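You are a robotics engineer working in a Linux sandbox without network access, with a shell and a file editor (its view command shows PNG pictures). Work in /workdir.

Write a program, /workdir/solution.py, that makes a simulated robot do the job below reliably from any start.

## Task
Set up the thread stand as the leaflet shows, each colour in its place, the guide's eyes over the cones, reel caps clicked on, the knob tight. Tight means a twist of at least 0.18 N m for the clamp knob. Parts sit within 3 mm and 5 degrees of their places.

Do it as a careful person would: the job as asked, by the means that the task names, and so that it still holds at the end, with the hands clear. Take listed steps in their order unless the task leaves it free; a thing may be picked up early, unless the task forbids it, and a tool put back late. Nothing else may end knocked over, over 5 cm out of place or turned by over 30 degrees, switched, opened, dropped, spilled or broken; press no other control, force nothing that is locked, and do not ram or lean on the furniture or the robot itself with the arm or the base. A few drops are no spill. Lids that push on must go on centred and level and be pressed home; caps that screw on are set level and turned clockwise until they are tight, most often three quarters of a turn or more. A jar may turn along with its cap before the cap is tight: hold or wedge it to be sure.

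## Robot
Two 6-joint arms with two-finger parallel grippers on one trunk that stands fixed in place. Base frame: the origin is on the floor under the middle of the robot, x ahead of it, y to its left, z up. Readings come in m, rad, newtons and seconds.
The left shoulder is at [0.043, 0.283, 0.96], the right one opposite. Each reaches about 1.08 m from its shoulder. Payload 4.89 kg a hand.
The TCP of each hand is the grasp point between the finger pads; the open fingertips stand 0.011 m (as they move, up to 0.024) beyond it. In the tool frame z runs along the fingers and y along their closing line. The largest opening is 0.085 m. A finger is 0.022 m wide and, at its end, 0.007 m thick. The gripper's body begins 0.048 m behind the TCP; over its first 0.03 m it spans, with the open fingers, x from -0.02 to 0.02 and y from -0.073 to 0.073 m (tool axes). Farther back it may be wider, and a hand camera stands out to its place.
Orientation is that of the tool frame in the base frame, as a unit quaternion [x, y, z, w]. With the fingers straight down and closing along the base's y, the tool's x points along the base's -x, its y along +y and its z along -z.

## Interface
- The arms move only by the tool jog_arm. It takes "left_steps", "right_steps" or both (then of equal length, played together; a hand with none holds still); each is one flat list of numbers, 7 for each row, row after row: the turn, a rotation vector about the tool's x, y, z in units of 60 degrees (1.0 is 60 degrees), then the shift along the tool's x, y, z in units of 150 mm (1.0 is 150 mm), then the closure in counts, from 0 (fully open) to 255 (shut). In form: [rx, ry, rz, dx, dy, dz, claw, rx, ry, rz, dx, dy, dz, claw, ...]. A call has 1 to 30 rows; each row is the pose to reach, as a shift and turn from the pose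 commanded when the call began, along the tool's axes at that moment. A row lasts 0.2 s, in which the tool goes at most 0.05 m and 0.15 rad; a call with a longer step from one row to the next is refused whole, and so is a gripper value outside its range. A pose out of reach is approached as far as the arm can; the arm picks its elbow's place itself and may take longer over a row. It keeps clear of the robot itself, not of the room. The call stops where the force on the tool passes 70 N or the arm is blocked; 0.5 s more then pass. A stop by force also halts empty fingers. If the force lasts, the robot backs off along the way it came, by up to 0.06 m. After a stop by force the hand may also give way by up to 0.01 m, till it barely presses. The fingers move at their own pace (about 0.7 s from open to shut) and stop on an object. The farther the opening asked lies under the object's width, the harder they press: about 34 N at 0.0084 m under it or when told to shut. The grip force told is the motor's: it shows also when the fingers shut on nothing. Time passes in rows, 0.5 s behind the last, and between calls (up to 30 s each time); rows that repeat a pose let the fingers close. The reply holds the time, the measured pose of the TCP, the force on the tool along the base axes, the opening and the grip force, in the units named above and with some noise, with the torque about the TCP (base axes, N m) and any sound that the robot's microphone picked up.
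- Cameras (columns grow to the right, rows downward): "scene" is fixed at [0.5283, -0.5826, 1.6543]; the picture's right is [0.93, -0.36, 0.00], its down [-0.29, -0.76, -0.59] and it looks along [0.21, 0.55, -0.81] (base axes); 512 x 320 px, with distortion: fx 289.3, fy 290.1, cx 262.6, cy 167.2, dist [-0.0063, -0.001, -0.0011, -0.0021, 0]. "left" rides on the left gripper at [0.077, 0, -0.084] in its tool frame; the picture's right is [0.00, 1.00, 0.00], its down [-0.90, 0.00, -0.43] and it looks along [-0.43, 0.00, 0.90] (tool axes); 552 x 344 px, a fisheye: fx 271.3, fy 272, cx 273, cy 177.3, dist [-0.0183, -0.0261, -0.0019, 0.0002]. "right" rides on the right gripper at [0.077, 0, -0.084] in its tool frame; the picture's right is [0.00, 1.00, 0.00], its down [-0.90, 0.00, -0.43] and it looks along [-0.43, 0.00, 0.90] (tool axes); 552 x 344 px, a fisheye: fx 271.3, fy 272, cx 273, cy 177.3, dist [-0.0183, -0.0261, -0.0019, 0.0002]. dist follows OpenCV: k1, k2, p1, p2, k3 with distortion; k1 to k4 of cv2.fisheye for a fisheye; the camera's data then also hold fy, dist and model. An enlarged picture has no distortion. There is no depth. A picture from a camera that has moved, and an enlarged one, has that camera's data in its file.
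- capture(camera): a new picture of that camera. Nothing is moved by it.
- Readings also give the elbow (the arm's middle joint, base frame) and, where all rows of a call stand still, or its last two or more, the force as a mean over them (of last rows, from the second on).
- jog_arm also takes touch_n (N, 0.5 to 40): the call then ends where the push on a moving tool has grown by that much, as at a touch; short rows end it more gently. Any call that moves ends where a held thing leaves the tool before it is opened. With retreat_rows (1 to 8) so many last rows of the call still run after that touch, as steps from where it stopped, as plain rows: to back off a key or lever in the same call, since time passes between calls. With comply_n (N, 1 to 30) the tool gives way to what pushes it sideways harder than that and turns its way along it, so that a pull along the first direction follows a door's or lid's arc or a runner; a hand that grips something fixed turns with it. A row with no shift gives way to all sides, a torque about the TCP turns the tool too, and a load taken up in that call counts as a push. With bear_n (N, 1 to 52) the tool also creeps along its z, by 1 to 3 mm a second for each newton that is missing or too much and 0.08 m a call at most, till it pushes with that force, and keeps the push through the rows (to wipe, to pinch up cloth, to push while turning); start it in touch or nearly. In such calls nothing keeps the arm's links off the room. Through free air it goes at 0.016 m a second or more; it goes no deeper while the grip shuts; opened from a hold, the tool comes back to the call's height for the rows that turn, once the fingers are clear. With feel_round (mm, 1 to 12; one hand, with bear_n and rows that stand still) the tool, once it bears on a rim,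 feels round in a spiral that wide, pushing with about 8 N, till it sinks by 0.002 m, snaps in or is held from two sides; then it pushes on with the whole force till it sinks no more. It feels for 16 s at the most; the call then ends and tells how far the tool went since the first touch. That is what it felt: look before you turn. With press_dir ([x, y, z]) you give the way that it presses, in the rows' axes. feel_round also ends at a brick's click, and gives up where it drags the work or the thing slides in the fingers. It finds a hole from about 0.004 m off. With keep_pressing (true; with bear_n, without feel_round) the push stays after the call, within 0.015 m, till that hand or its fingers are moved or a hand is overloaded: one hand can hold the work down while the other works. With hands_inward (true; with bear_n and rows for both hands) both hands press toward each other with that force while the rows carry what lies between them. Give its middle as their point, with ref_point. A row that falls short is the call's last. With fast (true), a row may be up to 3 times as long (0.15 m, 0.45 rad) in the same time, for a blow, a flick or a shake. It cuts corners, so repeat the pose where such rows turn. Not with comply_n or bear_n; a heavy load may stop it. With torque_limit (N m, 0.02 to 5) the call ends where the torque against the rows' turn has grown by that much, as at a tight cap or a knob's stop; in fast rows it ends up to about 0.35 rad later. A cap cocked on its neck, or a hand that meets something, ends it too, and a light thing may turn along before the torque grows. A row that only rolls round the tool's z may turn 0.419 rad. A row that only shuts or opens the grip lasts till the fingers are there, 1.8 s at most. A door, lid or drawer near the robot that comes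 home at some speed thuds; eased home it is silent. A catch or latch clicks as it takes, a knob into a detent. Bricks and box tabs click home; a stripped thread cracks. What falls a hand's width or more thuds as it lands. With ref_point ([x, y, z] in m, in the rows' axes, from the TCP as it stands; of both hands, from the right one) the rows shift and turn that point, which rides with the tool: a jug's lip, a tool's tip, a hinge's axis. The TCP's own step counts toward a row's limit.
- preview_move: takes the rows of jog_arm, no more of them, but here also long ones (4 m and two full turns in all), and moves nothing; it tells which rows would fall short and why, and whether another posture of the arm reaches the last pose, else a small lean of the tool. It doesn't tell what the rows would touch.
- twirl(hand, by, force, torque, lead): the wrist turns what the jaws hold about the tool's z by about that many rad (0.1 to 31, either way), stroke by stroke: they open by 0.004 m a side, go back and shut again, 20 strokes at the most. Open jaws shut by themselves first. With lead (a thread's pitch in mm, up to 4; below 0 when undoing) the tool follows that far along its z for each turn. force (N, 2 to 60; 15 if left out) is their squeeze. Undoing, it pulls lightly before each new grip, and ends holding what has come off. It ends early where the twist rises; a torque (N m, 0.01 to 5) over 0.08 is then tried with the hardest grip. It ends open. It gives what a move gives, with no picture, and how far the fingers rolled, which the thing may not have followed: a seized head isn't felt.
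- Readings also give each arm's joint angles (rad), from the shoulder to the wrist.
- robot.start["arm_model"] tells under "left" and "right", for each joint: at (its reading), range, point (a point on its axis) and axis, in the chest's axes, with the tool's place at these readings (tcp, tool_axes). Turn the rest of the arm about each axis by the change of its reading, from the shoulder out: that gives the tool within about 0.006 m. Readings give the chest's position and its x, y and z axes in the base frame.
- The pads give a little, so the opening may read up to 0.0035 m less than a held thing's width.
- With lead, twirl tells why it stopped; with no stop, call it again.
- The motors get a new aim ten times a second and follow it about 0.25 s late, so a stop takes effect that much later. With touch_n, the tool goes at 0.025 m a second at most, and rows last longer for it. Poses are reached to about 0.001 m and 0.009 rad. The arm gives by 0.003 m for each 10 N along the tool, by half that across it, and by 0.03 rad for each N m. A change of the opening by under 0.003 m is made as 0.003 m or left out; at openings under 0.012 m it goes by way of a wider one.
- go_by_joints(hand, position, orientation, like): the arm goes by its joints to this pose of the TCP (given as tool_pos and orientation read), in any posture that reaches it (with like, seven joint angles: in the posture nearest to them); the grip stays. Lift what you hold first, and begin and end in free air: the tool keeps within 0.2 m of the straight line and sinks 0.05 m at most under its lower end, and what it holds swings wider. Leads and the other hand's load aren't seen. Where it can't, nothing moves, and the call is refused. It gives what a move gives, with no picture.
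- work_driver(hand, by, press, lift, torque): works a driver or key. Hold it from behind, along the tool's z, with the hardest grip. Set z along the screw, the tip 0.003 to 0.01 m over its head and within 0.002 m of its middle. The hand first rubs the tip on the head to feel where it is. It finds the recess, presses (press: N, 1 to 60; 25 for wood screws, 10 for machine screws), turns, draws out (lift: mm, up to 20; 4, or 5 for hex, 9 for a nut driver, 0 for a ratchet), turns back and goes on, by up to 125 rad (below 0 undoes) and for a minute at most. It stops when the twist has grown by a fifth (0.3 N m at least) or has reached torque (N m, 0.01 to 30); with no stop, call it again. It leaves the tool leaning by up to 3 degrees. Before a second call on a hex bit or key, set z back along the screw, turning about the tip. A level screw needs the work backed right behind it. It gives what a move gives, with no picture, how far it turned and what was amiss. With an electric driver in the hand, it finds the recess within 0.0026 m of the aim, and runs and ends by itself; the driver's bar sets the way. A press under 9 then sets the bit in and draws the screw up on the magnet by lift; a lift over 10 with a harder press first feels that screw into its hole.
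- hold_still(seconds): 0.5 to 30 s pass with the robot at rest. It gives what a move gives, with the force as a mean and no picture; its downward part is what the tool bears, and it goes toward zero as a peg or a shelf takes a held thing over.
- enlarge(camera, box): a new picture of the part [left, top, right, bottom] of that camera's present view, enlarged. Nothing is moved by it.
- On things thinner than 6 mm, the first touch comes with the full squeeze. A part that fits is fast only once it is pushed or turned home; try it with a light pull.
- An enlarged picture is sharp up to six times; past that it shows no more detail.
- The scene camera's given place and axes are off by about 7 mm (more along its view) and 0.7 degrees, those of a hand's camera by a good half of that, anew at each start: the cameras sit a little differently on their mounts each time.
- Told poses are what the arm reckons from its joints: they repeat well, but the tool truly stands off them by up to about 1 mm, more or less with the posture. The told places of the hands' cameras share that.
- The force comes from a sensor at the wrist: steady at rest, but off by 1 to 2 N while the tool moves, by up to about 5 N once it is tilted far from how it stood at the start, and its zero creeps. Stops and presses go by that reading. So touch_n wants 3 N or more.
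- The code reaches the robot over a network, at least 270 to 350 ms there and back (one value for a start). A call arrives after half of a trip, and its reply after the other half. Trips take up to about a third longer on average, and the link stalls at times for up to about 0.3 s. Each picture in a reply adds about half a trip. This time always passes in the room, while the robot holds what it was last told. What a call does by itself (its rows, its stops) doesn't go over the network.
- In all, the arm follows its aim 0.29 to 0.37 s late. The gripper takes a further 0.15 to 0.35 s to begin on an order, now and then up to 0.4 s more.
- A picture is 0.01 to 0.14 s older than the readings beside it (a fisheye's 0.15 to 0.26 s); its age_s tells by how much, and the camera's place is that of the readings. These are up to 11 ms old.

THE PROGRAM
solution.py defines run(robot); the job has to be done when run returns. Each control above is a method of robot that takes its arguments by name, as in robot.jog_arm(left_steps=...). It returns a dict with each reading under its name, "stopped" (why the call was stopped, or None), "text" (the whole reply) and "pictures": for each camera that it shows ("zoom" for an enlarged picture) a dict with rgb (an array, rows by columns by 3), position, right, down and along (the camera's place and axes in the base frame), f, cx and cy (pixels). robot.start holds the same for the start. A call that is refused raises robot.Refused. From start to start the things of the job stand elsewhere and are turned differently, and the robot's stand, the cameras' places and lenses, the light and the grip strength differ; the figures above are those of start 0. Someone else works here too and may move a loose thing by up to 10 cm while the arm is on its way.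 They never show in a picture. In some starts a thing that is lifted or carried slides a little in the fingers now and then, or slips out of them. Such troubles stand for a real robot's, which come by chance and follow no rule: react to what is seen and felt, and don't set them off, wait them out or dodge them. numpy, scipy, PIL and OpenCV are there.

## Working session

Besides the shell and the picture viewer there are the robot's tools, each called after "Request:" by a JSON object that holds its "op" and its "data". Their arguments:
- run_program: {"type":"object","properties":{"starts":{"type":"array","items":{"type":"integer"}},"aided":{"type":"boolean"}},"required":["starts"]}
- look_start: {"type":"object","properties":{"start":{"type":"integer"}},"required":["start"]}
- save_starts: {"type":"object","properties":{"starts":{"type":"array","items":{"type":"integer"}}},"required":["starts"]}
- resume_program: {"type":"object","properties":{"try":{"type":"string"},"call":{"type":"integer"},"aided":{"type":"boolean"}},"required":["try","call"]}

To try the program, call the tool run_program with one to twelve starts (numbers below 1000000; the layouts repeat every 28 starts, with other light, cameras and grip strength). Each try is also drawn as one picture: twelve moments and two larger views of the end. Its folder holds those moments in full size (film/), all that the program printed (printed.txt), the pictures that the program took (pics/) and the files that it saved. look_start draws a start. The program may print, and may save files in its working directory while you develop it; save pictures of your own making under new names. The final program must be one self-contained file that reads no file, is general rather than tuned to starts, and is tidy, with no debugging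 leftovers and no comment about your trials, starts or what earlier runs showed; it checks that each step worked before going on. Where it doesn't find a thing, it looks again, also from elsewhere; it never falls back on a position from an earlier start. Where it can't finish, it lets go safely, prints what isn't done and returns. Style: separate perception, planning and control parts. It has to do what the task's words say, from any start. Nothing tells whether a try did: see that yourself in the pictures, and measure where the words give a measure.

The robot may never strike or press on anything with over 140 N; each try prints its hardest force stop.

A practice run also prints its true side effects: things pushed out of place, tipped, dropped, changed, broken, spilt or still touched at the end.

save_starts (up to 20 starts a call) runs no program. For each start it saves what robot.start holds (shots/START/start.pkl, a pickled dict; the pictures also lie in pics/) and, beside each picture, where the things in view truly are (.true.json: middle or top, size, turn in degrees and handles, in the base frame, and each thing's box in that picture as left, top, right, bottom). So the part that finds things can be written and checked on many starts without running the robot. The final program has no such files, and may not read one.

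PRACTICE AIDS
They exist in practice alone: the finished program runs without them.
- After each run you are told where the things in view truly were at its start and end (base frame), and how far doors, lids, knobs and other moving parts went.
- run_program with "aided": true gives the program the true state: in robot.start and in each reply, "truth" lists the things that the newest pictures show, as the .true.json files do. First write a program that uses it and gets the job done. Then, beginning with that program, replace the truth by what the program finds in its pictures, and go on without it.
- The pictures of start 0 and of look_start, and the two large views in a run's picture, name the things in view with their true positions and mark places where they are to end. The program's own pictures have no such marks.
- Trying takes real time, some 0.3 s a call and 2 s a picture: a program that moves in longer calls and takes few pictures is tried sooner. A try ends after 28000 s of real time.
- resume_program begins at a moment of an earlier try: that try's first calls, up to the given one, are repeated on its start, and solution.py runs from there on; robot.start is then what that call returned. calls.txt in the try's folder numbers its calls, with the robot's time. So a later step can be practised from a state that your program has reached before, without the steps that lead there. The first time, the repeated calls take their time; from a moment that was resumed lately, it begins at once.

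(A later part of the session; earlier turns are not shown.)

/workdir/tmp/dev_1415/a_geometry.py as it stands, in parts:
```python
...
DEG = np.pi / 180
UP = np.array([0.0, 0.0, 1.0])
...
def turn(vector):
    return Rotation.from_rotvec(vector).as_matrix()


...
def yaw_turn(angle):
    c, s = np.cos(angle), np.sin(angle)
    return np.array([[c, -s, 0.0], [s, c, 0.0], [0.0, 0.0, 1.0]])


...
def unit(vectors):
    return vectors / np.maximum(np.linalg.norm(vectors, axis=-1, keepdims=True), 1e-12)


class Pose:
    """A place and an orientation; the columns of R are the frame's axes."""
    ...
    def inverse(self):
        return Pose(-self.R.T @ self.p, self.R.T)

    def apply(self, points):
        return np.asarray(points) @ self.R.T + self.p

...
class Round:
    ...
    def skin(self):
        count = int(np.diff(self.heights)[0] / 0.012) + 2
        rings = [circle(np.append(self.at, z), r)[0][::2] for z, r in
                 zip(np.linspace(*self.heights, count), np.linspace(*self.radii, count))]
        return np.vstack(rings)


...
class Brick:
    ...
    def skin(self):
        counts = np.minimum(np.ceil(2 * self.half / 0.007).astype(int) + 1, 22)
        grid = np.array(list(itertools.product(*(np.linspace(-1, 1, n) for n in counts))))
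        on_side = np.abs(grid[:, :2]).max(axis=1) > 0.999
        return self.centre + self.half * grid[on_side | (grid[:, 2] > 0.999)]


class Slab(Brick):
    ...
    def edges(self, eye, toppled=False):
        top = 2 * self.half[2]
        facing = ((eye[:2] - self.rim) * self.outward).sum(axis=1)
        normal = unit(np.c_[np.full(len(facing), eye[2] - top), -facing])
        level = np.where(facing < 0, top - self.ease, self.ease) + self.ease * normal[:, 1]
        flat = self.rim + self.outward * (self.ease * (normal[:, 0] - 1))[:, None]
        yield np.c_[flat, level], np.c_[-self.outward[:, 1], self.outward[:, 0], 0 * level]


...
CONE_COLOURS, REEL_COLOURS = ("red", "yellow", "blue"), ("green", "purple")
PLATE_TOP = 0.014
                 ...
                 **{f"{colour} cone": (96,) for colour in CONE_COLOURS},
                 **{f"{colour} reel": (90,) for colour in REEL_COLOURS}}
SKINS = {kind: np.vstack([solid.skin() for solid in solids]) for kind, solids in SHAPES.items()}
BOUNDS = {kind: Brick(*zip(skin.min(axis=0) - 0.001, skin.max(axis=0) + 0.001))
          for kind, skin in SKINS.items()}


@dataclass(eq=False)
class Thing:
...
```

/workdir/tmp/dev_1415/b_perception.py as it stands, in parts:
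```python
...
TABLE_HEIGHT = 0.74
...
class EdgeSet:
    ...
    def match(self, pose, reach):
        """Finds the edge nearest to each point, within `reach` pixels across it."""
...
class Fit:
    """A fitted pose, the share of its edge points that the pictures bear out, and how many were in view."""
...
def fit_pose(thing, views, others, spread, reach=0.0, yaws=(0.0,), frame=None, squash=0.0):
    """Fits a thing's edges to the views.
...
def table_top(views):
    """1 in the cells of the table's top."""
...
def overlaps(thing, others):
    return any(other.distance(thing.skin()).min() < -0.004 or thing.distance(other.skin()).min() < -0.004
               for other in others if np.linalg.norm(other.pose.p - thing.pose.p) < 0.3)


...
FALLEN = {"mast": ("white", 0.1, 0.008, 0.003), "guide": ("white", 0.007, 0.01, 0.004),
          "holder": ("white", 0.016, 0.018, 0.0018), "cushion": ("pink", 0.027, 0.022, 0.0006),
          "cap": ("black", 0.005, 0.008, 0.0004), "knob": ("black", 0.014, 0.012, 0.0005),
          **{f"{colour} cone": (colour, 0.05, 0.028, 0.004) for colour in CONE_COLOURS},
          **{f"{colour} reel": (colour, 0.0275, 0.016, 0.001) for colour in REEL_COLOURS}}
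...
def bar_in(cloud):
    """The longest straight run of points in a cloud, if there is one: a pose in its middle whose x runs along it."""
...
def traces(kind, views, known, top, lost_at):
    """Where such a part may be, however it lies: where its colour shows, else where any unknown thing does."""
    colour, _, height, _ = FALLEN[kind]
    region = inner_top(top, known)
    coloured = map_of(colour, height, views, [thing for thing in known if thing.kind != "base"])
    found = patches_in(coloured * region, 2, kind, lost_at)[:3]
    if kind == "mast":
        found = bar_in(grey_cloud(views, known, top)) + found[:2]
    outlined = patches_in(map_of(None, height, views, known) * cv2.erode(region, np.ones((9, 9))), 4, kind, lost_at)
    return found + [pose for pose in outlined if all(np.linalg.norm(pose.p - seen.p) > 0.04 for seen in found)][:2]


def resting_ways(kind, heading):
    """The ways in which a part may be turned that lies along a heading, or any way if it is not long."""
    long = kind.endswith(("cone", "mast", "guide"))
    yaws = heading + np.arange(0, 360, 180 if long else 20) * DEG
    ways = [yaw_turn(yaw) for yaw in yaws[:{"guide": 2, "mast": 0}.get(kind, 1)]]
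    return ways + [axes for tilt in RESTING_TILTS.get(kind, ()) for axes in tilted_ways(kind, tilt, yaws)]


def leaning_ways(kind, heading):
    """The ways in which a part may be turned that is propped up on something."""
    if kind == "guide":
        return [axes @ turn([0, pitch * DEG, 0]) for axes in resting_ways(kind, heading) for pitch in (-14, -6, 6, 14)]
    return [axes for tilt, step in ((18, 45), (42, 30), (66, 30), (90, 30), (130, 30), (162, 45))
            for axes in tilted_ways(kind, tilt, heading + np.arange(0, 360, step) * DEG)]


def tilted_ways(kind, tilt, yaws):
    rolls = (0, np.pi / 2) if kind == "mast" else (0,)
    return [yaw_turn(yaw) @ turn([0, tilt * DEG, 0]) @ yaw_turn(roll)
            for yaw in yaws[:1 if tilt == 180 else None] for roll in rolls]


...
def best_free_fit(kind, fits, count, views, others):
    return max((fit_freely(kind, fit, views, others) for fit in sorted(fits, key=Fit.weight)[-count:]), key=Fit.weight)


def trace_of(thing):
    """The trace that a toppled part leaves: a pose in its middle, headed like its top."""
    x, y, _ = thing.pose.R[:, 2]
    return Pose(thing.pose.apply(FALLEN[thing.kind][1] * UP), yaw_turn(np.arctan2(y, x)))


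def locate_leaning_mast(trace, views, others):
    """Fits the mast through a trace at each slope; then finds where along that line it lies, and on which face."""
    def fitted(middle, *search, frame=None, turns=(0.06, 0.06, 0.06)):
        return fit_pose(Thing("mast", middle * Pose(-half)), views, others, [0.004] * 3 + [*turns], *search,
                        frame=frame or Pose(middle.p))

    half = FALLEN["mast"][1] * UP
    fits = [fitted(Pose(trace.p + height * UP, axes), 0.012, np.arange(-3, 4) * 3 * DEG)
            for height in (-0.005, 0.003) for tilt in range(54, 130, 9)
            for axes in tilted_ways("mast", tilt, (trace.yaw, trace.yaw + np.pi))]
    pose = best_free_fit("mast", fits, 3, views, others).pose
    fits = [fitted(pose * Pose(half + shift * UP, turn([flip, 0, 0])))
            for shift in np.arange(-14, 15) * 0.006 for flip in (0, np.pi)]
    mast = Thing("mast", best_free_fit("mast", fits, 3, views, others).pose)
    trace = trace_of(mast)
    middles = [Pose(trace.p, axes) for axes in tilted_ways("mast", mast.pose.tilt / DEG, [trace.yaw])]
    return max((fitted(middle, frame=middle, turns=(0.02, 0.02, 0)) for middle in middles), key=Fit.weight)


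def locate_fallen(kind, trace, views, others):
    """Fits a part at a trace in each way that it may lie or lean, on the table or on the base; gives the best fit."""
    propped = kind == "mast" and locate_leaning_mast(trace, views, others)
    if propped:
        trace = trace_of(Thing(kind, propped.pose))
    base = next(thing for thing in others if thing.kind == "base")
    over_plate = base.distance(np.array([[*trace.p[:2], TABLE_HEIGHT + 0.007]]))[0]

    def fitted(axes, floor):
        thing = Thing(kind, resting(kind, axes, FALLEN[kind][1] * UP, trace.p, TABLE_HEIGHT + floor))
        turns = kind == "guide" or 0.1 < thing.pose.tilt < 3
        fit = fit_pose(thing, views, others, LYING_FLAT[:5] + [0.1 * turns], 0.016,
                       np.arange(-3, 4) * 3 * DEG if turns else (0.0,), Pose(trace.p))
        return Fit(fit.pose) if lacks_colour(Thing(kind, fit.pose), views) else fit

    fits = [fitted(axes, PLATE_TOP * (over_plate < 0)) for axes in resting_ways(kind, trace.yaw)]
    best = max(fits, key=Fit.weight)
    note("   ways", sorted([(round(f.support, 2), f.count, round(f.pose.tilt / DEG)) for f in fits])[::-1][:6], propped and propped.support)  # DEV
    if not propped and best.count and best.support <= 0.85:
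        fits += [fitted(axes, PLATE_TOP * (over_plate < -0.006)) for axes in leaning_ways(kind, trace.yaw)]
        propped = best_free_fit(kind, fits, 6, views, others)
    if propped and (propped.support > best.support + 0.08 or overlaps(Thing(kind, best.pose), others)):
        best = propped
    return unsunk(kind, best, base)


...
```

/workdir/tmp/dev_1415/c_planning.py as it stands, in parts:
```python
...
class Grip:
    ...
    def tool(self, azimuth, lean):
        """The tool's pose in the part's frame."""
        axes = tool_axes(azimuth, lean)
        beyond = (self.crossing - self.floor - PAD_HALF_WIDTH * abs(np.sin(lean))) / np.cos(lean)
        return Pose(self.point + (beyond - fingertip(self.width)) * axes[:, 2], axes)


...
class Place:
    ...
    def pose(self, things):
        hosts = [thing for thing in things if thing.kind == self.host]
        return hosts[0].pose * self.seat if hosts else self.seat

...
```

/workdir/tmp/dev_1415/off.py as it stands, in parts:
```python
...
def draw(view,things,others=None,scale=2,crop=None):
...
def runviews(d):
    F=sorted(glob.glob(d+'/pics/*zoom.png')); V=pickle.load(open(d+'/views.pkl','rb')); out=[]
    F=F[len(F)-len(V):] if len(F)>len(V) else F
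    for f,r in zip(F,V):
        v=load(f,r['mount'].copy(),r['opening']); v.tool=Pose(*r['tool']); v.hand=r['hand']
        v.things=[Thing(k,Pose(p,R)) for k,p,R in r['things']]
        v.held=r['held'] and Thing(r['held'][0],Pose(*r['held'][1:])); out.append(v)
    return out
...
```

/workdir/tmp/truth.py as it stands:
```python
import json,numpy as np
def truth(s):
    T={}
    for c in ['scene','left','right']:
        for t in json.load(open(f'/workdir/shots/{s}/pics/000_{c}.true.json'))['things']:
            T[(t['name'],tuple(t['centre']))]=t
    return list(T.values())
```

```bash
cd /workdir; python - <<'E'
import re
p='dev/b_perception.py'; s=open(p).read()
old=s[s.index('def trace_of(thing):'):s.index('def locate_fallen(')]
new='''def trace_of(thing):
    """The trace that a toppled part leaves: a pose in its middle, headed along it."""
    x, y, _ = (thing.pose * BARS.get(thing.kind, Pose())).R[:, 2]
    return Pose(thing.pose.apply(FALLEN[thing.kind][1] * UP), yaw_turn(np.arctan2(y, x)))


def locate_leaning_bar(kind, trace, views, others):
    """Fits a long part through a trace at each slope; then finds where along that line it lies, and on which face."""
    def fitted(middle, *search, frame=None, turns=(0.06, 0.06, 0.06)):
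        return fit_pose(Thing(kind, middle * BARS[kind].inverse()), views, others, [0.004] * 3 + [*turns], *search,
                        frame=frame or Pose(middle.p))

    fits = [fitted(Pose(trace.p + height * UP, axes), 0.012, np.arange(-3, 4) * 3 * DEG)
            for height in (-0.005, 0.003) for tilt in range(54, 130, 9)
            for axes in tilted_ways(kind, tilt, (trace.yaw, trace.yaw + np.pi))]
    middle = best_free_fit(kind, fits, 3, views, others).pose * BARS[kind]
    fits = [fitted(middle * Pose(shift * UP, turn([flip, 0, 0])))
            for shift in np.arange(-14, 15) * 0.006 for flip in (0, np.pi)]
    bar = Thing(kind, best_free_fit(kind, fits, 3, views, others).pose)
    trace, tilt = trace_of(bar), (bar.pose * BARS[kind]).tilt
    rolls, play = (np.arange(0, 360, 15), 0.1) if kind == "guide" else ((0, 90), 0.0)
    middles = [trace * Pose(R=turn([0, tilt, 0]) @ yaw_turn(roll * DEG)) for roll in rolls]
    return max((fitted(middle, frame=middle, turns=(0.02, 0.02, play)) for middle in middles), key=Fit.weight)


'''
s=s.replace(old,new)
s=s.replace('''    rolls = (0, np.pi / 2) if kind == "mast" else (0,)''','''    rolls = (0, -np.pi / 2) if kind in BARS else (0,)''')
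s=s.replace('''    propped = kind == "mast" and locate_leaning_mast(trace, views, others)''','''    propped = kind in BARS and locate_leaning_bar(kind, trace, views, others)''')
s=s.replace('''    if kind == "guide":
        return [axes @ turn([0, pitch * DEG, 0]) for axes in resting_ways(kind, heading) for pitch in (-14, -6, 6, 14)]
''','')
s=s.replace('''    if kind == "mast":
        found = bar_in(''','''    if kind in BARS:
        found = bar_in(''')
s=s.replace('''    long = kind.endswith(("cone", "mast", "guide"))
''','''    long = kind in BARS or kind.endswith("cone")
''')
s=s.replace('''for colour in REEL_COLOURS}}


def inner_top''','''for colour in REEL_COLOURS}}
# For each long part, a frame in its middle whose z runs along it.
BARS = {"mast": Pose(FALLEN["mast"][1] * UP), "guide": Pose(FALLEN["guide"][1] * UP, turn([0, np.pi / 2, 0]))}


def inner_top''')
open(p,'w').write(s)
p='dev/a_geometry.py'; s=open(p).read()
old=s[s.index('''        top = 2 * self.half[2]
        facing'''):s.index('''        flat = self.rim + self.outward''')]
new='''        facing = ((eye[:2] - self.rim) * self.outward).sum(axis=1)
        over, inset = eye[2] - self.half[2], self.half[2] - self.ease
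        normal = unit(np.c_[np.full(len(facing), abs(over) - self.half[2]), -facing])
        level = self.half[2] + np.copysign(1, over) * (np.where(facing < 0, inset, -inset) + self.ease * normal[:, 1])
'''
s=s.replace(old,new)
open(p,'w').write(s)
E
cat > tmp/t90.py <<'E'
import sys; sys.path.insert(0,'/workdir/dev')
import off
from off import *
off.note=print
import glob
cases=[]
for d in sorted(glob.glob('runs/039_start*')+glob.glob('runs/018_start*')):
    L=open(d+'/log.txt').read().splitlines(); seen=[]; n=0
    for l in L:
        m=re.match(r'\s+view (\d+)',l)
        if m: seen.append(int(m.group(1)))
        if 'examined guide' in l and n<1: cases.append((d,seen[-6:-2],seen[-2:],l)); n+=1
ims=[]
for d,idx,close,l in cases[int(sys.argv[1])::2]:
    V=runviews(d); top=table_top(V[:4]); kind='guide'
    known=[t for t in V[close[-1]].things if t.kind!=kind]
    t0=time.time()
    T=traces(kind,[V[i] for i in idx],known,top,V[idx[0]-1].tool.p); print(d,idx,close,l,[(t.p,round(t.yaw/DEG)) for t in T])
    f=locate_fallen(kind,T[0],[V[i] for i in close],known); G=Thing(kind,f.pose)
    print('   -> sup %.2f'%f.support,f.count,'middle',G.middle,'x',f.pose.R[:,0],'y',f.pose.R[:,1],'tilt %.0f'%(f.pose.tilt/DEG),'low %.4f'%G.skin()[:,2].min(),overlaps(G,known),'%.1f'%(time.time()-t0),flush=True)
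    pickle.dump(([(t.kind,t.pose.p,t.pose.R) for t in known+[G]],top),open('tmp/guide_%s.pkl'%d[5:],'wb'))
    cv2.imwrite('tmp/guide_%s.png'%d[5:],np.hstack([cv2.resize(draw(V[i],[G],known,scale=1),(512,512)) for i in close]))
E
(python tmp/t90.py 0 > tmp/o0.txt 2>&1 &  python tmp/t90.py 1 > tmp/o1.txt 2>&1; wait); cat tmp/o0.txt tmp/o1.txt
```

```text
runs/018_start4 [83, 84, 85, 86] [87, 88]    examined guide sup 0.28 [ 1.1058 -0.637   0.7401] tilt 0 [(array([ 0.8791, -0.0442,  0.75  ]), -139), (array([ 0.6456, -0.5809,  0.75  ]), 160)]
   ways [(np.float32(0.53), 44, 0), (np.float32(0.5), 58, 0)] 0.9285714
   -> sup 0.93 42 middle [ 0.8758 -0.0473  0.7634] x [-0.6752 -0.7337  0.0761] y [-0.1129  0.0009 -0.9936] tilt 95 low 0.7226 True 11.6
runs/039_start12 [81, 82, 83, 84] [85, 86] SAY    examined guide sup 0.97 232 [ 0.6387 -0.0059  0.74  ] tilt 0 [(array([ 0.6331, -0.0187,  0.7546]), 91), (array([ 0.6399, -0.0044,  0.75  ]), 90)]
   ways [(np.float32(0.97), 232, 0), (np.float32(0.59), 234, 0)] 0.97353435
   -> sup 0.97 232 middle [ 0.6154 -0.0058  0.7472] x [-0.0042 -1.      0.    ] y [ 1.     -0.0042  0.    ] tilt 0 low 0.7400 False 18.5
runs/039_start25 [107, 108, 109, 110] [111, 112] SAY    examined guide sup 0.98 122 [ 0.7689 -0.0529  0.7762] tilt 11 [(array([ 0.7597, -0.0294,  0.7958]), -124), (array([ 0.7854, -0.0814,  0.75  ]), 99), (array([ 0.7803, -0.0018,  0.75  ]), 83)]
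   ways [(np.float32(0.43), 114, 0), (np.float32(0.39), 156, 0)] 0.41390732
   -> sup 0.41 198 middle [ 0.7552 -0.0533  0.8169] x [0.331  0.8374 0.435 ] y [ 0.1447  0.4105 -0.9003] tilt 89 low 0.7420 True 22.4
runs/039_start27 [73, 74, 75, 76] [77, 78] SAY    examined guide sup 0.48 204 [0.705  0.0203 0.7516] tilt 20 [(array([0.7468, 0.0243, 0.7628]), -179), (array([0.6847, 0.0242, 0.75  ]), -175)]
   ways [(np.float32(0.31), 151, 0), (np.float32(0.27), 191, 0)] 0.9381255
   -> sup 0.94 256 middle [0.7358 0.0256 0.7844] x [0.9925 0.043  0.1142] y [ 0.1156 -0.0305 -0.9928] tilt 92 low 0.7400 False 16.3
runs/039_start1 [75, 76, 77, 78] [79, 80] SAY    examined guide sup 0.99 233 [0.7059 0.0624 0.74  ] tilt 0 [(array([0.7157, 0.0623, 0.7482]), 155), (array([0.7054, 0.0651, 0.75  ]), 155)]
   ways [(np.float32(0.99), 233, 0), (np.float32(0.67), 220, 0)] 0.9868796
   -> sup 0.99 233 middle [0.6961 0.0413 0.7472] x [ 0.9062 -0.4229  0.    ] y [0.4229 0.9062 0.    ] tilt 0 low 0.7400 False 20.8
runs/039_start17 [68, 69, 70, 71] [72, 73] SAY    examined guide sup 0.92 233 [0.7134 0.031  0.74  ] tilt 0 [(array([0.7138, 0.0417, 0.7579]), -93), (array([0.7141, 0.0324, 0.75  ]), 86), (array([0.6943, 0.0775, 0.75  ]), 89), (array([ 0.6821, -0.0545,  0.75  ]), -179)]
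   ways [(np.float32(0.92), 233, 0), (np.float32(0.88), 144, 0)] 0.92446417
   -> sup 0.92 233 middle [0.6901 0.0327 0.7472] x [-0.0759 -0.9971  0.    ] y [ 0.9971 -0.0759  0.    ] tilt 0 low 0.7400 False 16.8
runs/039_start26 [79, 80, 81, 82] [83, 84] SAY    examined guide sup 1.00 214 [ 0.7102 -0.1195  0.751 ] tilt 6 [(array([ 0.7033, -0.1217,  0.7586]), 178), (array([ 0.704 , -0.1168,  0.75  ]), -179)]
   ways [(np.float32(0.7), 164, 0), (np.float32(0.43), 166, 0)] 0.995283
   -> sup 1.00 212 middle [ 0.7096 -0.1428  0.7583] x [0.9947 0.0042 0.1023] y [-0.004   1.     -0.0018] tilt 6 low 0.7403 False 18.1
runs/039_start7 [65, 66, 67, 68] [69, 70] SAY    examined guide sup 0.44 234 [ 0.6596 -0.0206  0.7503] tilt 10 [(array([ 0.6793, -0.0092,  0.7624]), -162), (array([ 0.639 , -0.0238,  0.75  ]), -162), (array([ 0.7355, -0.0001,  0.75  ]), -173)]
   ways [(np.float32(0.64), 166, 0), (np.float32(0.4), 166, 0)] 0.982906
   -> sup 0.98 234 middle [0.6832 0.012  0.7577] x [-0.9519 -0.2912 -0.095 ] y [ 0.2901 -0.9567  0.0251] tilt 6 low 0.7410 False 17.2
```

```bash
cd /workdir; python - <<'E'
import cv2,numpy as np
cv2.imwrite('tmp/g.png',np.vstack([cv2.imread('tmp/guide_%s.png'%n) for n in ('039_start25','018_start4','039_start27')]))
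E
grep -n "examined guide\|DROP\|SETBACK" runs/039_start25/log.txt runs/039_start10/log.txt
```

```text
runs/039_start25/log.txt:171:SETBACK something has been moved
runs/039_start25/log.txt:205:SETBACK something has been moved
runs/039_start25/log.txt:244:SETBACK the left arm was stopped: stopped in row 15 (left hand): the held thing left the tool; the commanded pose is now the measured one
runs/039_start25/log.txt:291:SETBACK the right arm was stopped: stopped in row 5 (right hand): the held thing left the tool; the commanded pose is now the measured one
runs/039_start25/log.txt:447:SAY DROP purple reel share 0.12 [ 0.7849 -0.4049  0.905 ]
runs/039_start25/log.txt:450:SETBACK the right arm was stopped: dropped on purpose
runs/039_start25/log.txt:544:SAY DROP cap share 0.62 [0.7376 0.0218 0.8743]
runs/039_start25/log.txt:547:SETBACK the right arm was stopped: dropped on purpose
runs/039_start25/log.txt:676:SAY DROP guide share 0.57 [ 0.82   -0.0389  0.9753]
runs/039_start25/log.txt:679:SETBACK the right arm was stopped: dropped on purpose
runs/039_start25/log.txt:697:SAY    examined guide sup 0.98 122 [ 0.7689 -0.0529  0.7762] tilt 11
runs/039_start25/log.txt:703:SAY    examined guide sup 0.51 164 [0.7696 0.0041 0.7664] tilt 11
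runs/039_start25/log.txt:736:SAY    examined guide sup 0.99 207 [ 0.768  -0.0534  0.7767] tilt 12
runs/039_start10/log.txt:153:SAY DROP red cone share 0.62 [0.7968 0.0889 0.8755]
runs/039_start10/log.txt:156:SETBACK the left arm was stopped: dropped on purpose
runs/039_start10/log.txt:319:SAY DROP purple reel share 0.45 [ 0.7106 -0.0268  0.8751]
runs/039_start10/log.txt:322:SETBACK the left arm was stopped: dropped on purpose
```

View /workdir/tmp/g.png

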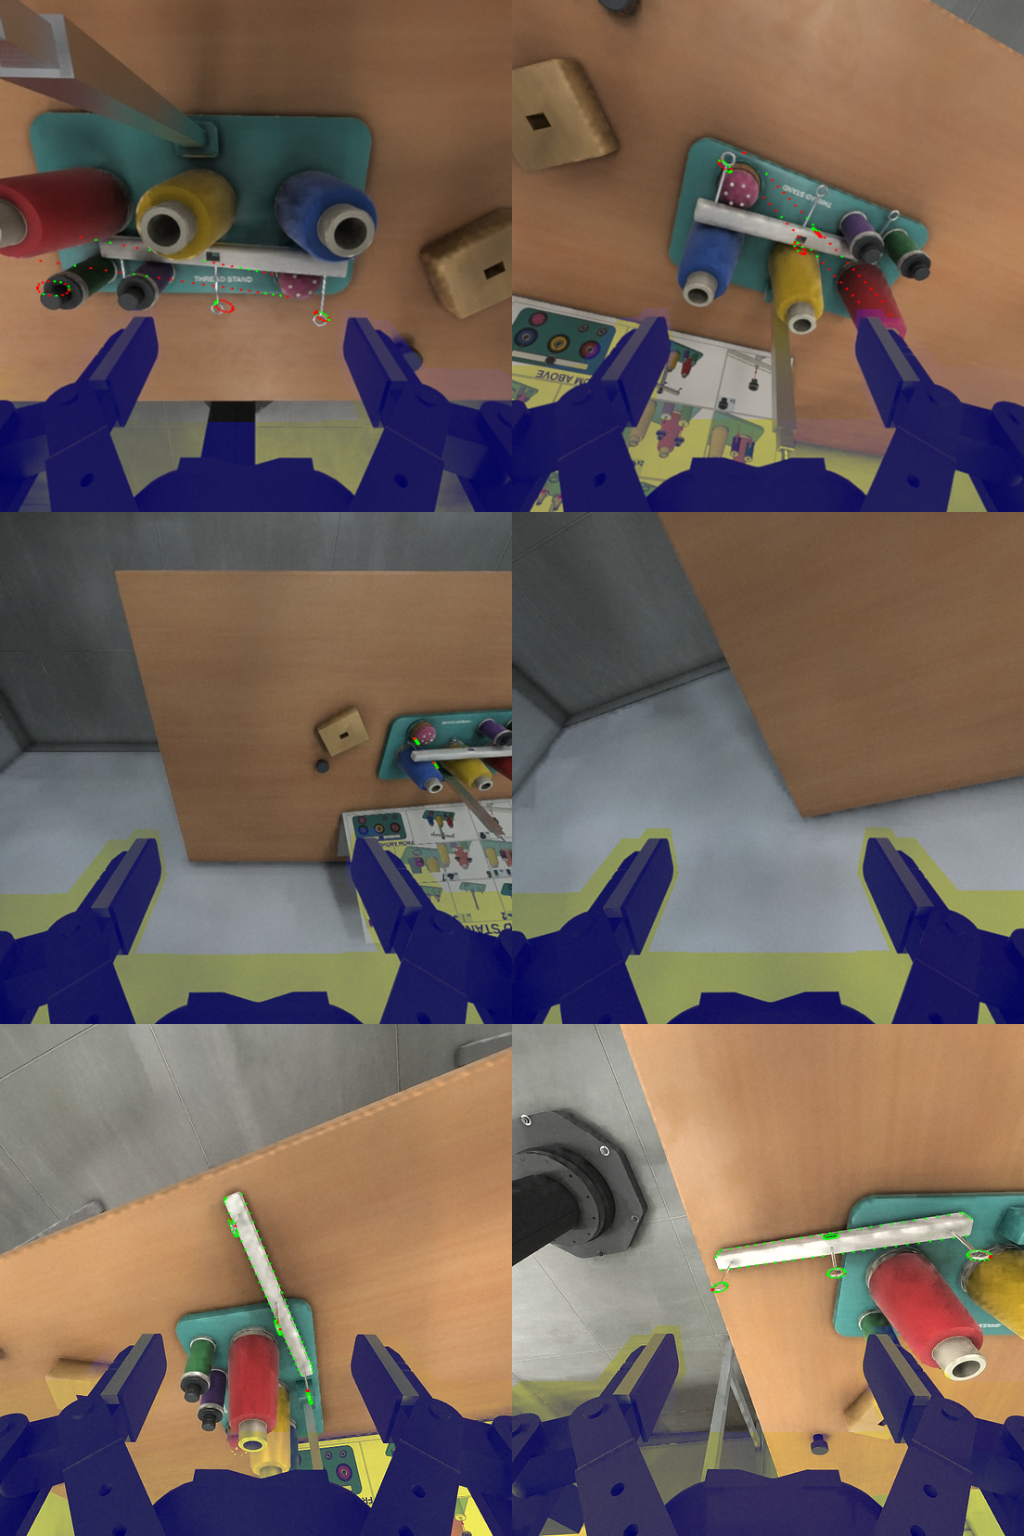

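```bash
cd /workdir; cat > tmp/t91.py <<'E'
import sys; sys.path.insert(0,'/workdir/dev')
import off
from off import *
off.note=print
for d,idx,close in [[('runs/039_start25',(107,108,109,110),(111,112)),('runs/039_start7',(65,66,67,68),(69,70))],[('runs/039_start25',(107,108,109,110),(119,120)),('runs/018_start4',(83,84,85,86),(83,84,85,86))]][int(sys.argv[1])]:
    V=runviews(d); top=table_top(V[:4]); kind='guide'
    known=[t for t in V[close[-1]].things if t.kind!=kind]
    T=traces(kind,[V[i] for i in idx],known,top,V[idx[0]-1].tool.p)
    for t in T:
        f=locate_fallen(kind,t,[V[i] for i in close],known); G=Thing(kind,f.pose)
        print(d,t.p,round(t.yaw/DEG),'   -> sup %.2f'%f.support,f.count,'p',G.pose.p,'x',f.pose.R[:,0],'tilt %.0f'%(f.pose.tilt/DEG),'low %.4f'%G.skin()[:,2].min(),overlaps(G,known),flush=True)
E
sed -n 697,740p runs/039_start25/log.txt | grep -n "view\|exam"; (python tmp/t91.py 0 > tmp/o0.txt 2>&1 &  python tmp/t91.py 1 > tmp/o1.txt 2>&1; wait); cat tmp/o0.txt tmp/o1.txt
```

```text
1:SAY    examined guide sup 0.98 122 [ 0.7689 -0.0529  0.7762] tilt 11
3:  view 113 t 1100.4
5:  view 114 t 1106.8
7:SAY    examined guide sup 0.51 164 [0.7696 0.0041 0.7664] tilt 11
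26:  view 115 t 1118.7
28:  view 116 t 1123.7
31:  view 117 t 1132.3
33:  view 118 t 1137.3
36:  view 119 t 1148.4
38:  view 120 t 1152.4
40:SAY    examined guide sup 0.99 207 [ 0.768  -0.0534  0.7767] tilt 12
   ways [(np.float32(0.43), 114, 0), (np.float32(0.39), 156, 0)] 0.41390732
runs/039_start25 [ 0.7597 -0.0294  0.7958] -124    -> sup 0.41 198 p [ 0.7653 -0.0464  0.7958] x [0.331  0.8374 0.435 ] tilt 89 low 0.7420 True
   ways [(np.float32(0.57), 135, 0), (np.float32(0.49), 106, 0)] 0.73333335
runs/039_start25 [ 0.7854 -0.0814  0.75  ] 99    -> sup 0.73 15 p [ 0.7739 -0.0658  0.7459] x [-0.2428  0.9133 -0.3271] tilt 115 low 0.6659 True
   ways [(np.float32(0.35), 140, 0), (np.float32(0.34), 116, 0)] 0.72162825
runs/039_start25 [ 0.7803 -0.0018  0.75  ] 83    -> sup 0.72 110 p [0.7776 0.0256 0.7473] x [-0.108  -0.9294  0.3528] tilt 21 low 0.7101 True
   ways [(np.float32(0.64), 166, 0), (np.float32(0.4), 166, 0)] 0.982906
runs/039_start7 [ 0.6793 -0.0092  0.7624] -162    -> sup 0.98 234 p [ 0.6906 -0.0103  0.7512] x [-0.9519 -0.2912 -0.095 ] tilt 6 low 0.7410 False
   ways [(np.float32(0.38), 159, 0), (np.float32(0.37), 198, 0)] 0.5861508
runs/039_start7 [ 0.639  -0.0238  0.75  ] -162    -> sup 0.59 163 p [0.7281 0.0117 0.7235] x [ 0.8793  0.2891 -0.3785] tilt 101 low 0.6370 False
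   ways [(np.float32(0.59), 177, 0), (np.float32(0.5), 155, 0)] 0.6476166
runs/039_start7 [ 0.7355 -0.0001  0.75  ] -173    -> sup 0.65 108 p [0.7759 0.0063 0.739 ] x [-0.7374 -0.2005  0.645 ] tilt 98 low 0.6369 True
   ways [(np.float32(0.26), 167, 0), (np.float32(0.23), 152, 0)] 0.6983407
runs/039_start25 [ 0.7581 -0.0318  0.7983] -121    -> sup 0.70 83 p [0.7746 0.0249 0.7527] x [ 0.2882  0.733  -0.6161] tilt 101 low 0.6519 True
   ways [(np.float32(0.69), 149, 0), (np.float32(0.69), 81, 0)] 1.0
runs/039_start25 [ 0.785  -0.0826  0.75  ] 93    -> sup 1.00 12 p [ 0.773  -0.0475  0.7357] x [ 0.0079  0.9772 -0.212 ] tilt 32 low 0.7092 True
   ways [(np.float32(0.46), 150, 0), (np.float32(0.42), 112, 0)] 0.84424186
runs/039_start25 [ 0.7801 -0.0027  0.75  ] 84    -> sup 0.84 120 p [ 0.7678 -0.0558  0.779 ] x [ 0.1288  0.9161 -0.3797] tilt 22 low 0.7391 True
   ways [(np.float32(0.31), 174, 0), (np.float32(0.26), 145, 0)] 0.66598415
runs/018_start4 [ 0.8791 -0.0442  0.75  ] -139    -> sup 0.67 74 p [ 0.8693 -0.0307  0.7476] x [-0.6371 -0.7643 -0.0994] tilt 173 low 0.7222 True
   ways [(np.float32(0.53), 42, 0), (np.float32(0.35), 113, 0)] 0.62230486
runs/018_start4 [ 0.6456 -0.5809  0.75  ] 160    -> sup 0.62 94 p [ 0.6854 -0.5993  0.7601] x [-0.9301  0.3645  0.0454] tilt 166 low 0.7354 False
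```

```bash
cd /workdir; python - <<'E'
p='dev/b_perception.py'; s=open(p).read()
s=s.replace('''    """The ways in which a part may be turned that is propped up on something."""
''','''    """The ways in which a part may be turned that is propped up on something."""
    if kind == "guide":
        return [axes @ turn([0, pitch * DEG, 0]) for axes in resting_ways(kind, heading) for pitch in (-14, -6, 6, 14)]
''')
old=s[s.index('    if not propped and best.count and best.support <= 0.85:'):s.index('    if propped and (propped.support > best.support + 0.08')]
new='''    if kind != "mast" and best.count and best.support <= 0.85:
        fits += [fitted(axes, PLATE_TOP * (over_plate < -0.006)) for axes in leaning_ways(kind, trace.yaw)]
        propped = max(propped or Fit(None), best_free_fit(kind, fits, 6, views, others), key=Fit.weight)
'''
s=s.replace(old,new)
s=s.replace('''    propped = kind in BARS and locate_leaning_bar(kind, trace, views, others)
    if propped:
''','''    propped = kind in BARS and locate_leaning_bar(kind, trace, views, others)
    if propped and propped.support > 0.8:
''')
s=s.replace('''    bar = Thing(kind, best_free_fit(kind, fits, 3, views, others).pose)
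''','''    over_table = [fit for fit in fits if Thing(kind, fit.pose).skin()[:, 2].min() > TABLE_HEIGHT - 0.015]
    bar = Thing(kind, best_free_fit(kind, over_table or fits, 3, views, others).pose)
''')
open(p,'w').write(s)
E
sed -i 's/^for d,idx,close in .*/for d,idx,close in [[("runs\/039_start25",(107,108,109,110),(111,112)),("runs\/039_start7",(65,66,67,68),(69,70))],[("runs\/039_start25",(107,108,109,110),(119,120)),("runs\/039_start27",(73,74,75,76),(77,78))]][int(sys.argv[1])]:/' tmp/t91.py
(python tmp/t91.py 0 > tmp/o0.txt 2>&1 &  python tmp/t91.py 1 > tmp/o1.txt 2>&1; wait); cat tmp/o0.txt tmp/o1.txt
```

```text
   ways [(np.float32(0.29), 145, 0), (np.float32(0.2), 160, 0)] 0.41390732
runs/039_start25 [ 0.7597 -0.0294  0.7958] -124    -> sup 0.47 92 p [ 0.772  -0.044   0.7465] x [ 0.4685  0.8834 -0.0141] tilt 24 low 0.7413 True
   ways [(np.float32(0.35), 170, 0), (np.float32(0.29), 153, 0)] 0.29073957
runs/039_start25 [ 0.7854 -0.0814  0.75  ] 99    -> sup 0.98 122 p [ 0.7689 -0.0529  0.7762] x [ 0.0191  0.9811 -0.1928] tilt 11 low 0.7558 True
   ways [(np.float32(0.55), 131, 0), (np.float32(0.55), 88, 0)] 0.9846939
runs/039_start25 [ 0.7803 -0.0018  0.75  ] 83    -> sup 0.98 199 p [ 0.7685 -0.0531  0.7763] x [-0.0187 -0.9809  0.1937] tilt 11 low 0.7558 False
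   ways [(np.float32(0.64), 166, 0), (np.float32(0.4), 166, 0)] 0.982906
runs/039_start7 [ 0.6793 -0.0092  0.7624] -162    -> sup 0.98 234 p [ 0.6906 -0.0103  0.7512] x [-0.9519 -0.2912 -0.095 ] tilt 6 low 0.7410 False
   ways [(np.float32(0.29), 207, 0), (np.float32(0.28), 194, 0)] 0.29181758
runs/039_start7 [ 0.639  -0.0238  0.75  ] -162    -> sup 0.44 234 p [ 0.6596 -0.0206  0.7503] x [-0.9521 -0.2905 -0.0956] tilt 10 low 0.7389 False
   ways [(np.float32(0.37), 191, 0), (np.float32(0.37), 160, 0)] 0.43420577
runs/039_start7 [ 0.7355 -0.0001  0.75  ] -173    -> sup 0.54 214 p [0.7431 0.0119 0.7616] x [-0.9516 -0.2955 -0.084 ] tilt 50 low 0.7459 True
   ways [(np.float32(0.22), 127, 0), (np.float32(0.21), 167, 0)] 0.52471566
runs/039_start25 [ 0.7581 -0.0318  0.7983] -121    -> sup 0.52 127 p [ 0.7387 -0.0904  0.8351] x [ 0.2055  0.7874 -0.5812] tilt 77 low 0.7392 True
   ways [(np.float32(0.42), 114, 0), (np.float32(0.39), 182, 0)] 0.51273257
runs/039_start25 [ 0.785  -0.0826  0.75  ] 93    -> sup 0.97 121 p [ 0.7674 -0.0532  0.7762] x [ 0.0157  0.9806 -0.1953] tilt 11 low 0.7554 True
   ways [(np.float32(0.7), 82, 0), (np.float32(0.69), 150, 0)] 0.9810114
runs/039_start25 [ 0.7801 -0.0027  0.75  ] 84    -> sup 0.99 208 p [ 0.768  -0.0534  0.7767] x [-0.02   -0.9792  0.2019] tilt 12 low 0.7554 False
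   ways [(np.float32(0.31), 151, 0), (np.float32(0.27), 191, 0)] 0.93422496
runs/039_start27 [0.7468 0.0243 0.7628] -179    -> sup 0.93 256 p [0.7388 0.0177 0.7615] x [0.9925 0.0432 0.1145] tilt 92 low 0.7400 False
   ways [(np.float32(0.29), 177, 0), (np.float32(0.25), 205, 0)] 0.5770427
runs/039_start27 [0.6847 0.0242 0.75  ] -175    -> sup 0.58 270 p [0.6499 0.0139 0.754 ] x [0.9919 0.0416 0.1199] tilt 92 low 0.7320 False
```

```bash
cd /workdir; diff -u tmp/dev_1415/b_perception.py dev/b_perception.py; diff -u tmp/dev_1415/a_geometry.py dev/a_geometry.py; diff -q tmp/dev_1415/c_planning.py dev/c_planning.py; diff -q tmp/dev_1415/e_job.py dev/e_job.py
```

```text
--- tmp/dev_1415/b_perception.py	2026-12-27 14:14:09.448586794 +0000
+++ dev/b_perception.py	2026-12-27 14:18:36.031751088 +0000
@@ -442,6 +442,8 @@
           "cap": ("black", 0.005, 0.008, 0.0004), "knob": ("black", 0.014, 0.012, 0.0005),
           **{f"{colour} cone": (colour, 0.05, 0.028, 0.004) for colour in CONE_COLOURS},
           **{f"{colour} reel": (colour, 0.0275, 0.016, 0.001) for colour in REEL_COLOURS}}
+# For each long part, a frame in its middle whose z runs along it.
+BARS = {"mast": Pose(FALLEN["mast"][1] * UP), "guide": Pose(FALLEN["guide"][1] * UP, turn([0, np.pi / 2, 0]))}
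 
 
 def inner_top(top, things):
@@ -506,7 +508,7 @@
     region = inner_top(top, known)
     coloured = map_of(colour, height, views, [thing for thing in known if thing.kind != "base"])
     found = patches_in(coloured * region, 2, kind, lost_at)[:3]
-    if kind == "mast":
+    if kind in BARS:
         found = bar_in(grey_cloud(views, known, top)) + found[:2]
     outlined = patches_in(map_of(None, height, views, known) * cv2.erode(region, np.ones((9, 9))), 4, kind, lost_at)
     return found + [pose for pose in outlined if all(np.linalg.norm(pose.p - seen.p) > 0.04 for seen in found)][:2]
@@ -514,7 +516,7 @@
 
 def resting_ways(kind, heading):
     """The ways in which a part may be turned that lies along a heading, or any way if it is not long."""
-    long = kind.endswith(("cone", "mast", "guide"))
+    long = kind in BARS or kind.endswith("cone")
     yaws = heading + np.arange(0, 360, 180 if long else 20) * DEG
     ways = [yaw_turn(yaw) for yaw in yaws[:{"guide": 2, "mast": 0}.get(kind, 1)]]
     return ways + [axes for tilt in RESTING_TILTS.get(kind, ()) for axes in tilted_ways(kind, tilt, yaws)]
@@ -529,7 +531,7 @@
 
 
 def tilted_ways(kind, tilt, yaws):
-    rolls = (0, np.pi / 2) if kind == "mast" else (0,)
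+    rolls = (0, -np.pi / 2) if kind in BARS else (0,)
     return [yaw_turn(yaw) @ turn([0, tilt * DEG, 0]) @ yaw_turn(roll)
             for yaw in yaws[:1 if tilt == 180 else None] for roll in rolls]
 
@@ -563,34 +565,35 @@
 
 
 def trace_of(thing):
-    """The trace that a toppled part leaves: a pose in its middle, headed like its top."""
-    x, y, _ = thing.pose.R[:, 2]
+    """The trace that a toppled part leaves: a pose in its middle, headed along it."""
+    x, y, _ = (thing.pose * BARS.get(thing.kind, Pose())).R[:, 2]
     return Pose(thing.pose.apply(FALLEN[thing.kind][1] * UP), yaw_turn(np.arctan2(y, x)))
 
 
-def locate_leaning_mast(trace, views, others):
-    """Fits the mast through a trace at each slope; then finds where along that line it lies, and on which face."""
+def locate_leaning_bar(kind, trace, views, others):
+    """Fits a long part through a trace at each slope; then finds where along that line it lies, and on which face."""
     def fitted(middle, *search, frame=None, turns=(0.06, 0.06, 0.06)):
-        return fit_pose(Thing("mast", middle * Pose(-half)), views, others, [0.004] * 3 + [*turns], *search,
+        return fit_pose(Thing(kind, middle * BARS[kind].inverse()), views, others, [0.004] * 3 + [*turns], *search,
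                         frame=frame or Pose(middle.p))
 
-    half = FALLEN["mast"][1] * UP
     fits = [fitted(Pose(trace.p + height * UP, axes), 0.012, np.arange(-3, 4) * 3 * DEG)
             for height in (-0.005, 0.003) for tilt in range(54, 130, 9)
-            for axes in tilted_ways("mast", tilt, (trace.yaw, trace.yaw + np.pi))]
-    pose = best_free_fit("mast", fits, 3, views, others).pose
-    fits = [fitted(pose * Pose(half + shift * UP, turn([flip, 0, 0])))
+            for axes in tilted_ways(kind, tilt, (trace.yaw, trace.yaw + np.pi))]
+    middle = best_free_fit(kind, fits, 3, views, others).pose * BARS[kind]
+    fits = [fitted(middle * Pose(shift * UP, turn([flip, 0, 0])))
             for shift in np.arange(-14, 15) * 0.006 for flip in (0, np.pi)]
-    mast = Thing("mast", best_free_fit("mast", fits, 3, views, others).pose)
-    trace = trace_of(mast)
-    middles = [Pose(trace.p, axes) for axes in tilted_ways("mast", mast.pose.tilt / DEG, [trace.yaw])]
-    return max((fitted(middle, frame=middle, turns=(0.02, 0.02, 0)) for middle in middles), key=Fit.weight)
+    over_table = [fit for fit in fits if Thing(kind, fit.pose).skin()[:, 2].min() > TABLE_HEIGHT - 0.015]
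+    bar = Thing(kind, best_free_fit(kind, over_table or fits, 3, views, others).pose)
+    trace, tilt = trace_of(bar), (bar.pose * BARS[kind]).tilt
+    rolls, play = (np.arange(0, 360, 15), 0.1) if kind == "guide" else ((0, 90), 0.0)
+    middles = [trace * Pose(R=turn([0, tilt, 0]) @ yaw_turn(roll * DEG)) for roll in rolls]
+    return max((fitted(middle, frame=middle, turns=(0.02, 0.02, play)) for middle in middles), key=Fit.weight)
 
 
 def locate_fallen(kind, trace, views, others):
     """Fits a part at a trace in each way that it may lie or lean, on the table or on the base; gives the best fit."""
-    propped = kind == "mast" and locate_leaning_mast(trace, views, others)
-    if propped:
+    propped = kind in BARS and locate_leaning_bar(kind, trace, views, others)
+    if propped and propped.support > 0.8:
         trace = trace_of(Thing(kind, propped.pose))
     base = next(thing for thing in others if thing.kind == "base")
     over_plate = base.distance(np.array([[*trace.p[:2], TABLE_HEIGHT + 0.007]]))[0]
@@ -605,9 +608,9 @@
     fits = [fitted(axes, PLATE_TOP * (over_plate < 0)) for axes in resting_ways(kind, trace.yaw)]
     best = max(fits, key=Fit.weight)
     note("   ways", sorted([(round(f.support, 2), f.count, round(f.pose.tilt / DEG)) for f in fits])[::-1][:6], propped and propped.support)  # DEV
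-    if not propped and best.count and best.support <= 0.85:
+    if kind != "mast" and best.count and best.support <= 0.85:
         fits += [fitted(axes, PLATE_TOP * (over_plate < -0.006)) for axes in leaning_ways(kind, trace.yaw)]
-        propped = best_free_fit(kind, fits, 6, views, others)
+        propped = max(propped or Fit(None), best_free_fit(kind, fits, 6, views, others), key=Fit.weight)
     if propped and (propped.support > best.support + 0.08 or overlaps(Thing(kind, best.pose), others)):
         best = propped
     return unsunk(kind, best, base)
--- tmp/dev_1415/a_geometry.py	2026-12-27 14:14:09.448840207 +0000
+++ dev/a_geometry.py	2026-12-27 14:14:49.062386529 +0000
@@ -252,10 +252,10 @@
         return box_distance(np.stack([flat, excess[..., 2]], axis=-1) + self.ease) - self.ease
 
     def edges(self, eye, toppled=False):
-        top = 2 * self.half[2]
         facing = ((eye[:2] - self.rim) * self.outward).sum(axis=1)
-        normal = unit(np.c_[np.full(len(facing), eye[2] - top), -facing])
-        level = np.where(facing < 0, top - self.ease, self.ease) + self.ease * normal[:, 1]
+        over, inset = eye[2] - self.half[2], self.half[2] - self.ease
+        normal = unit(np.c_[np.full(len(facing), abs(over) - self.half[2]), -facing])
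+        level = self.half[2] + np.copysign(1, over) * (np.where(facing < 0, inset, -inset) + self.ease * normal[:, 1])
         flat = self.rim + self.outward * (self.ease * (normal[:, 0] - 1))[:, None]
         yield np.c_[flat, level], np.c_[-self.outward[:, 1], self.outward[:, 0], 0 * level]
 
```

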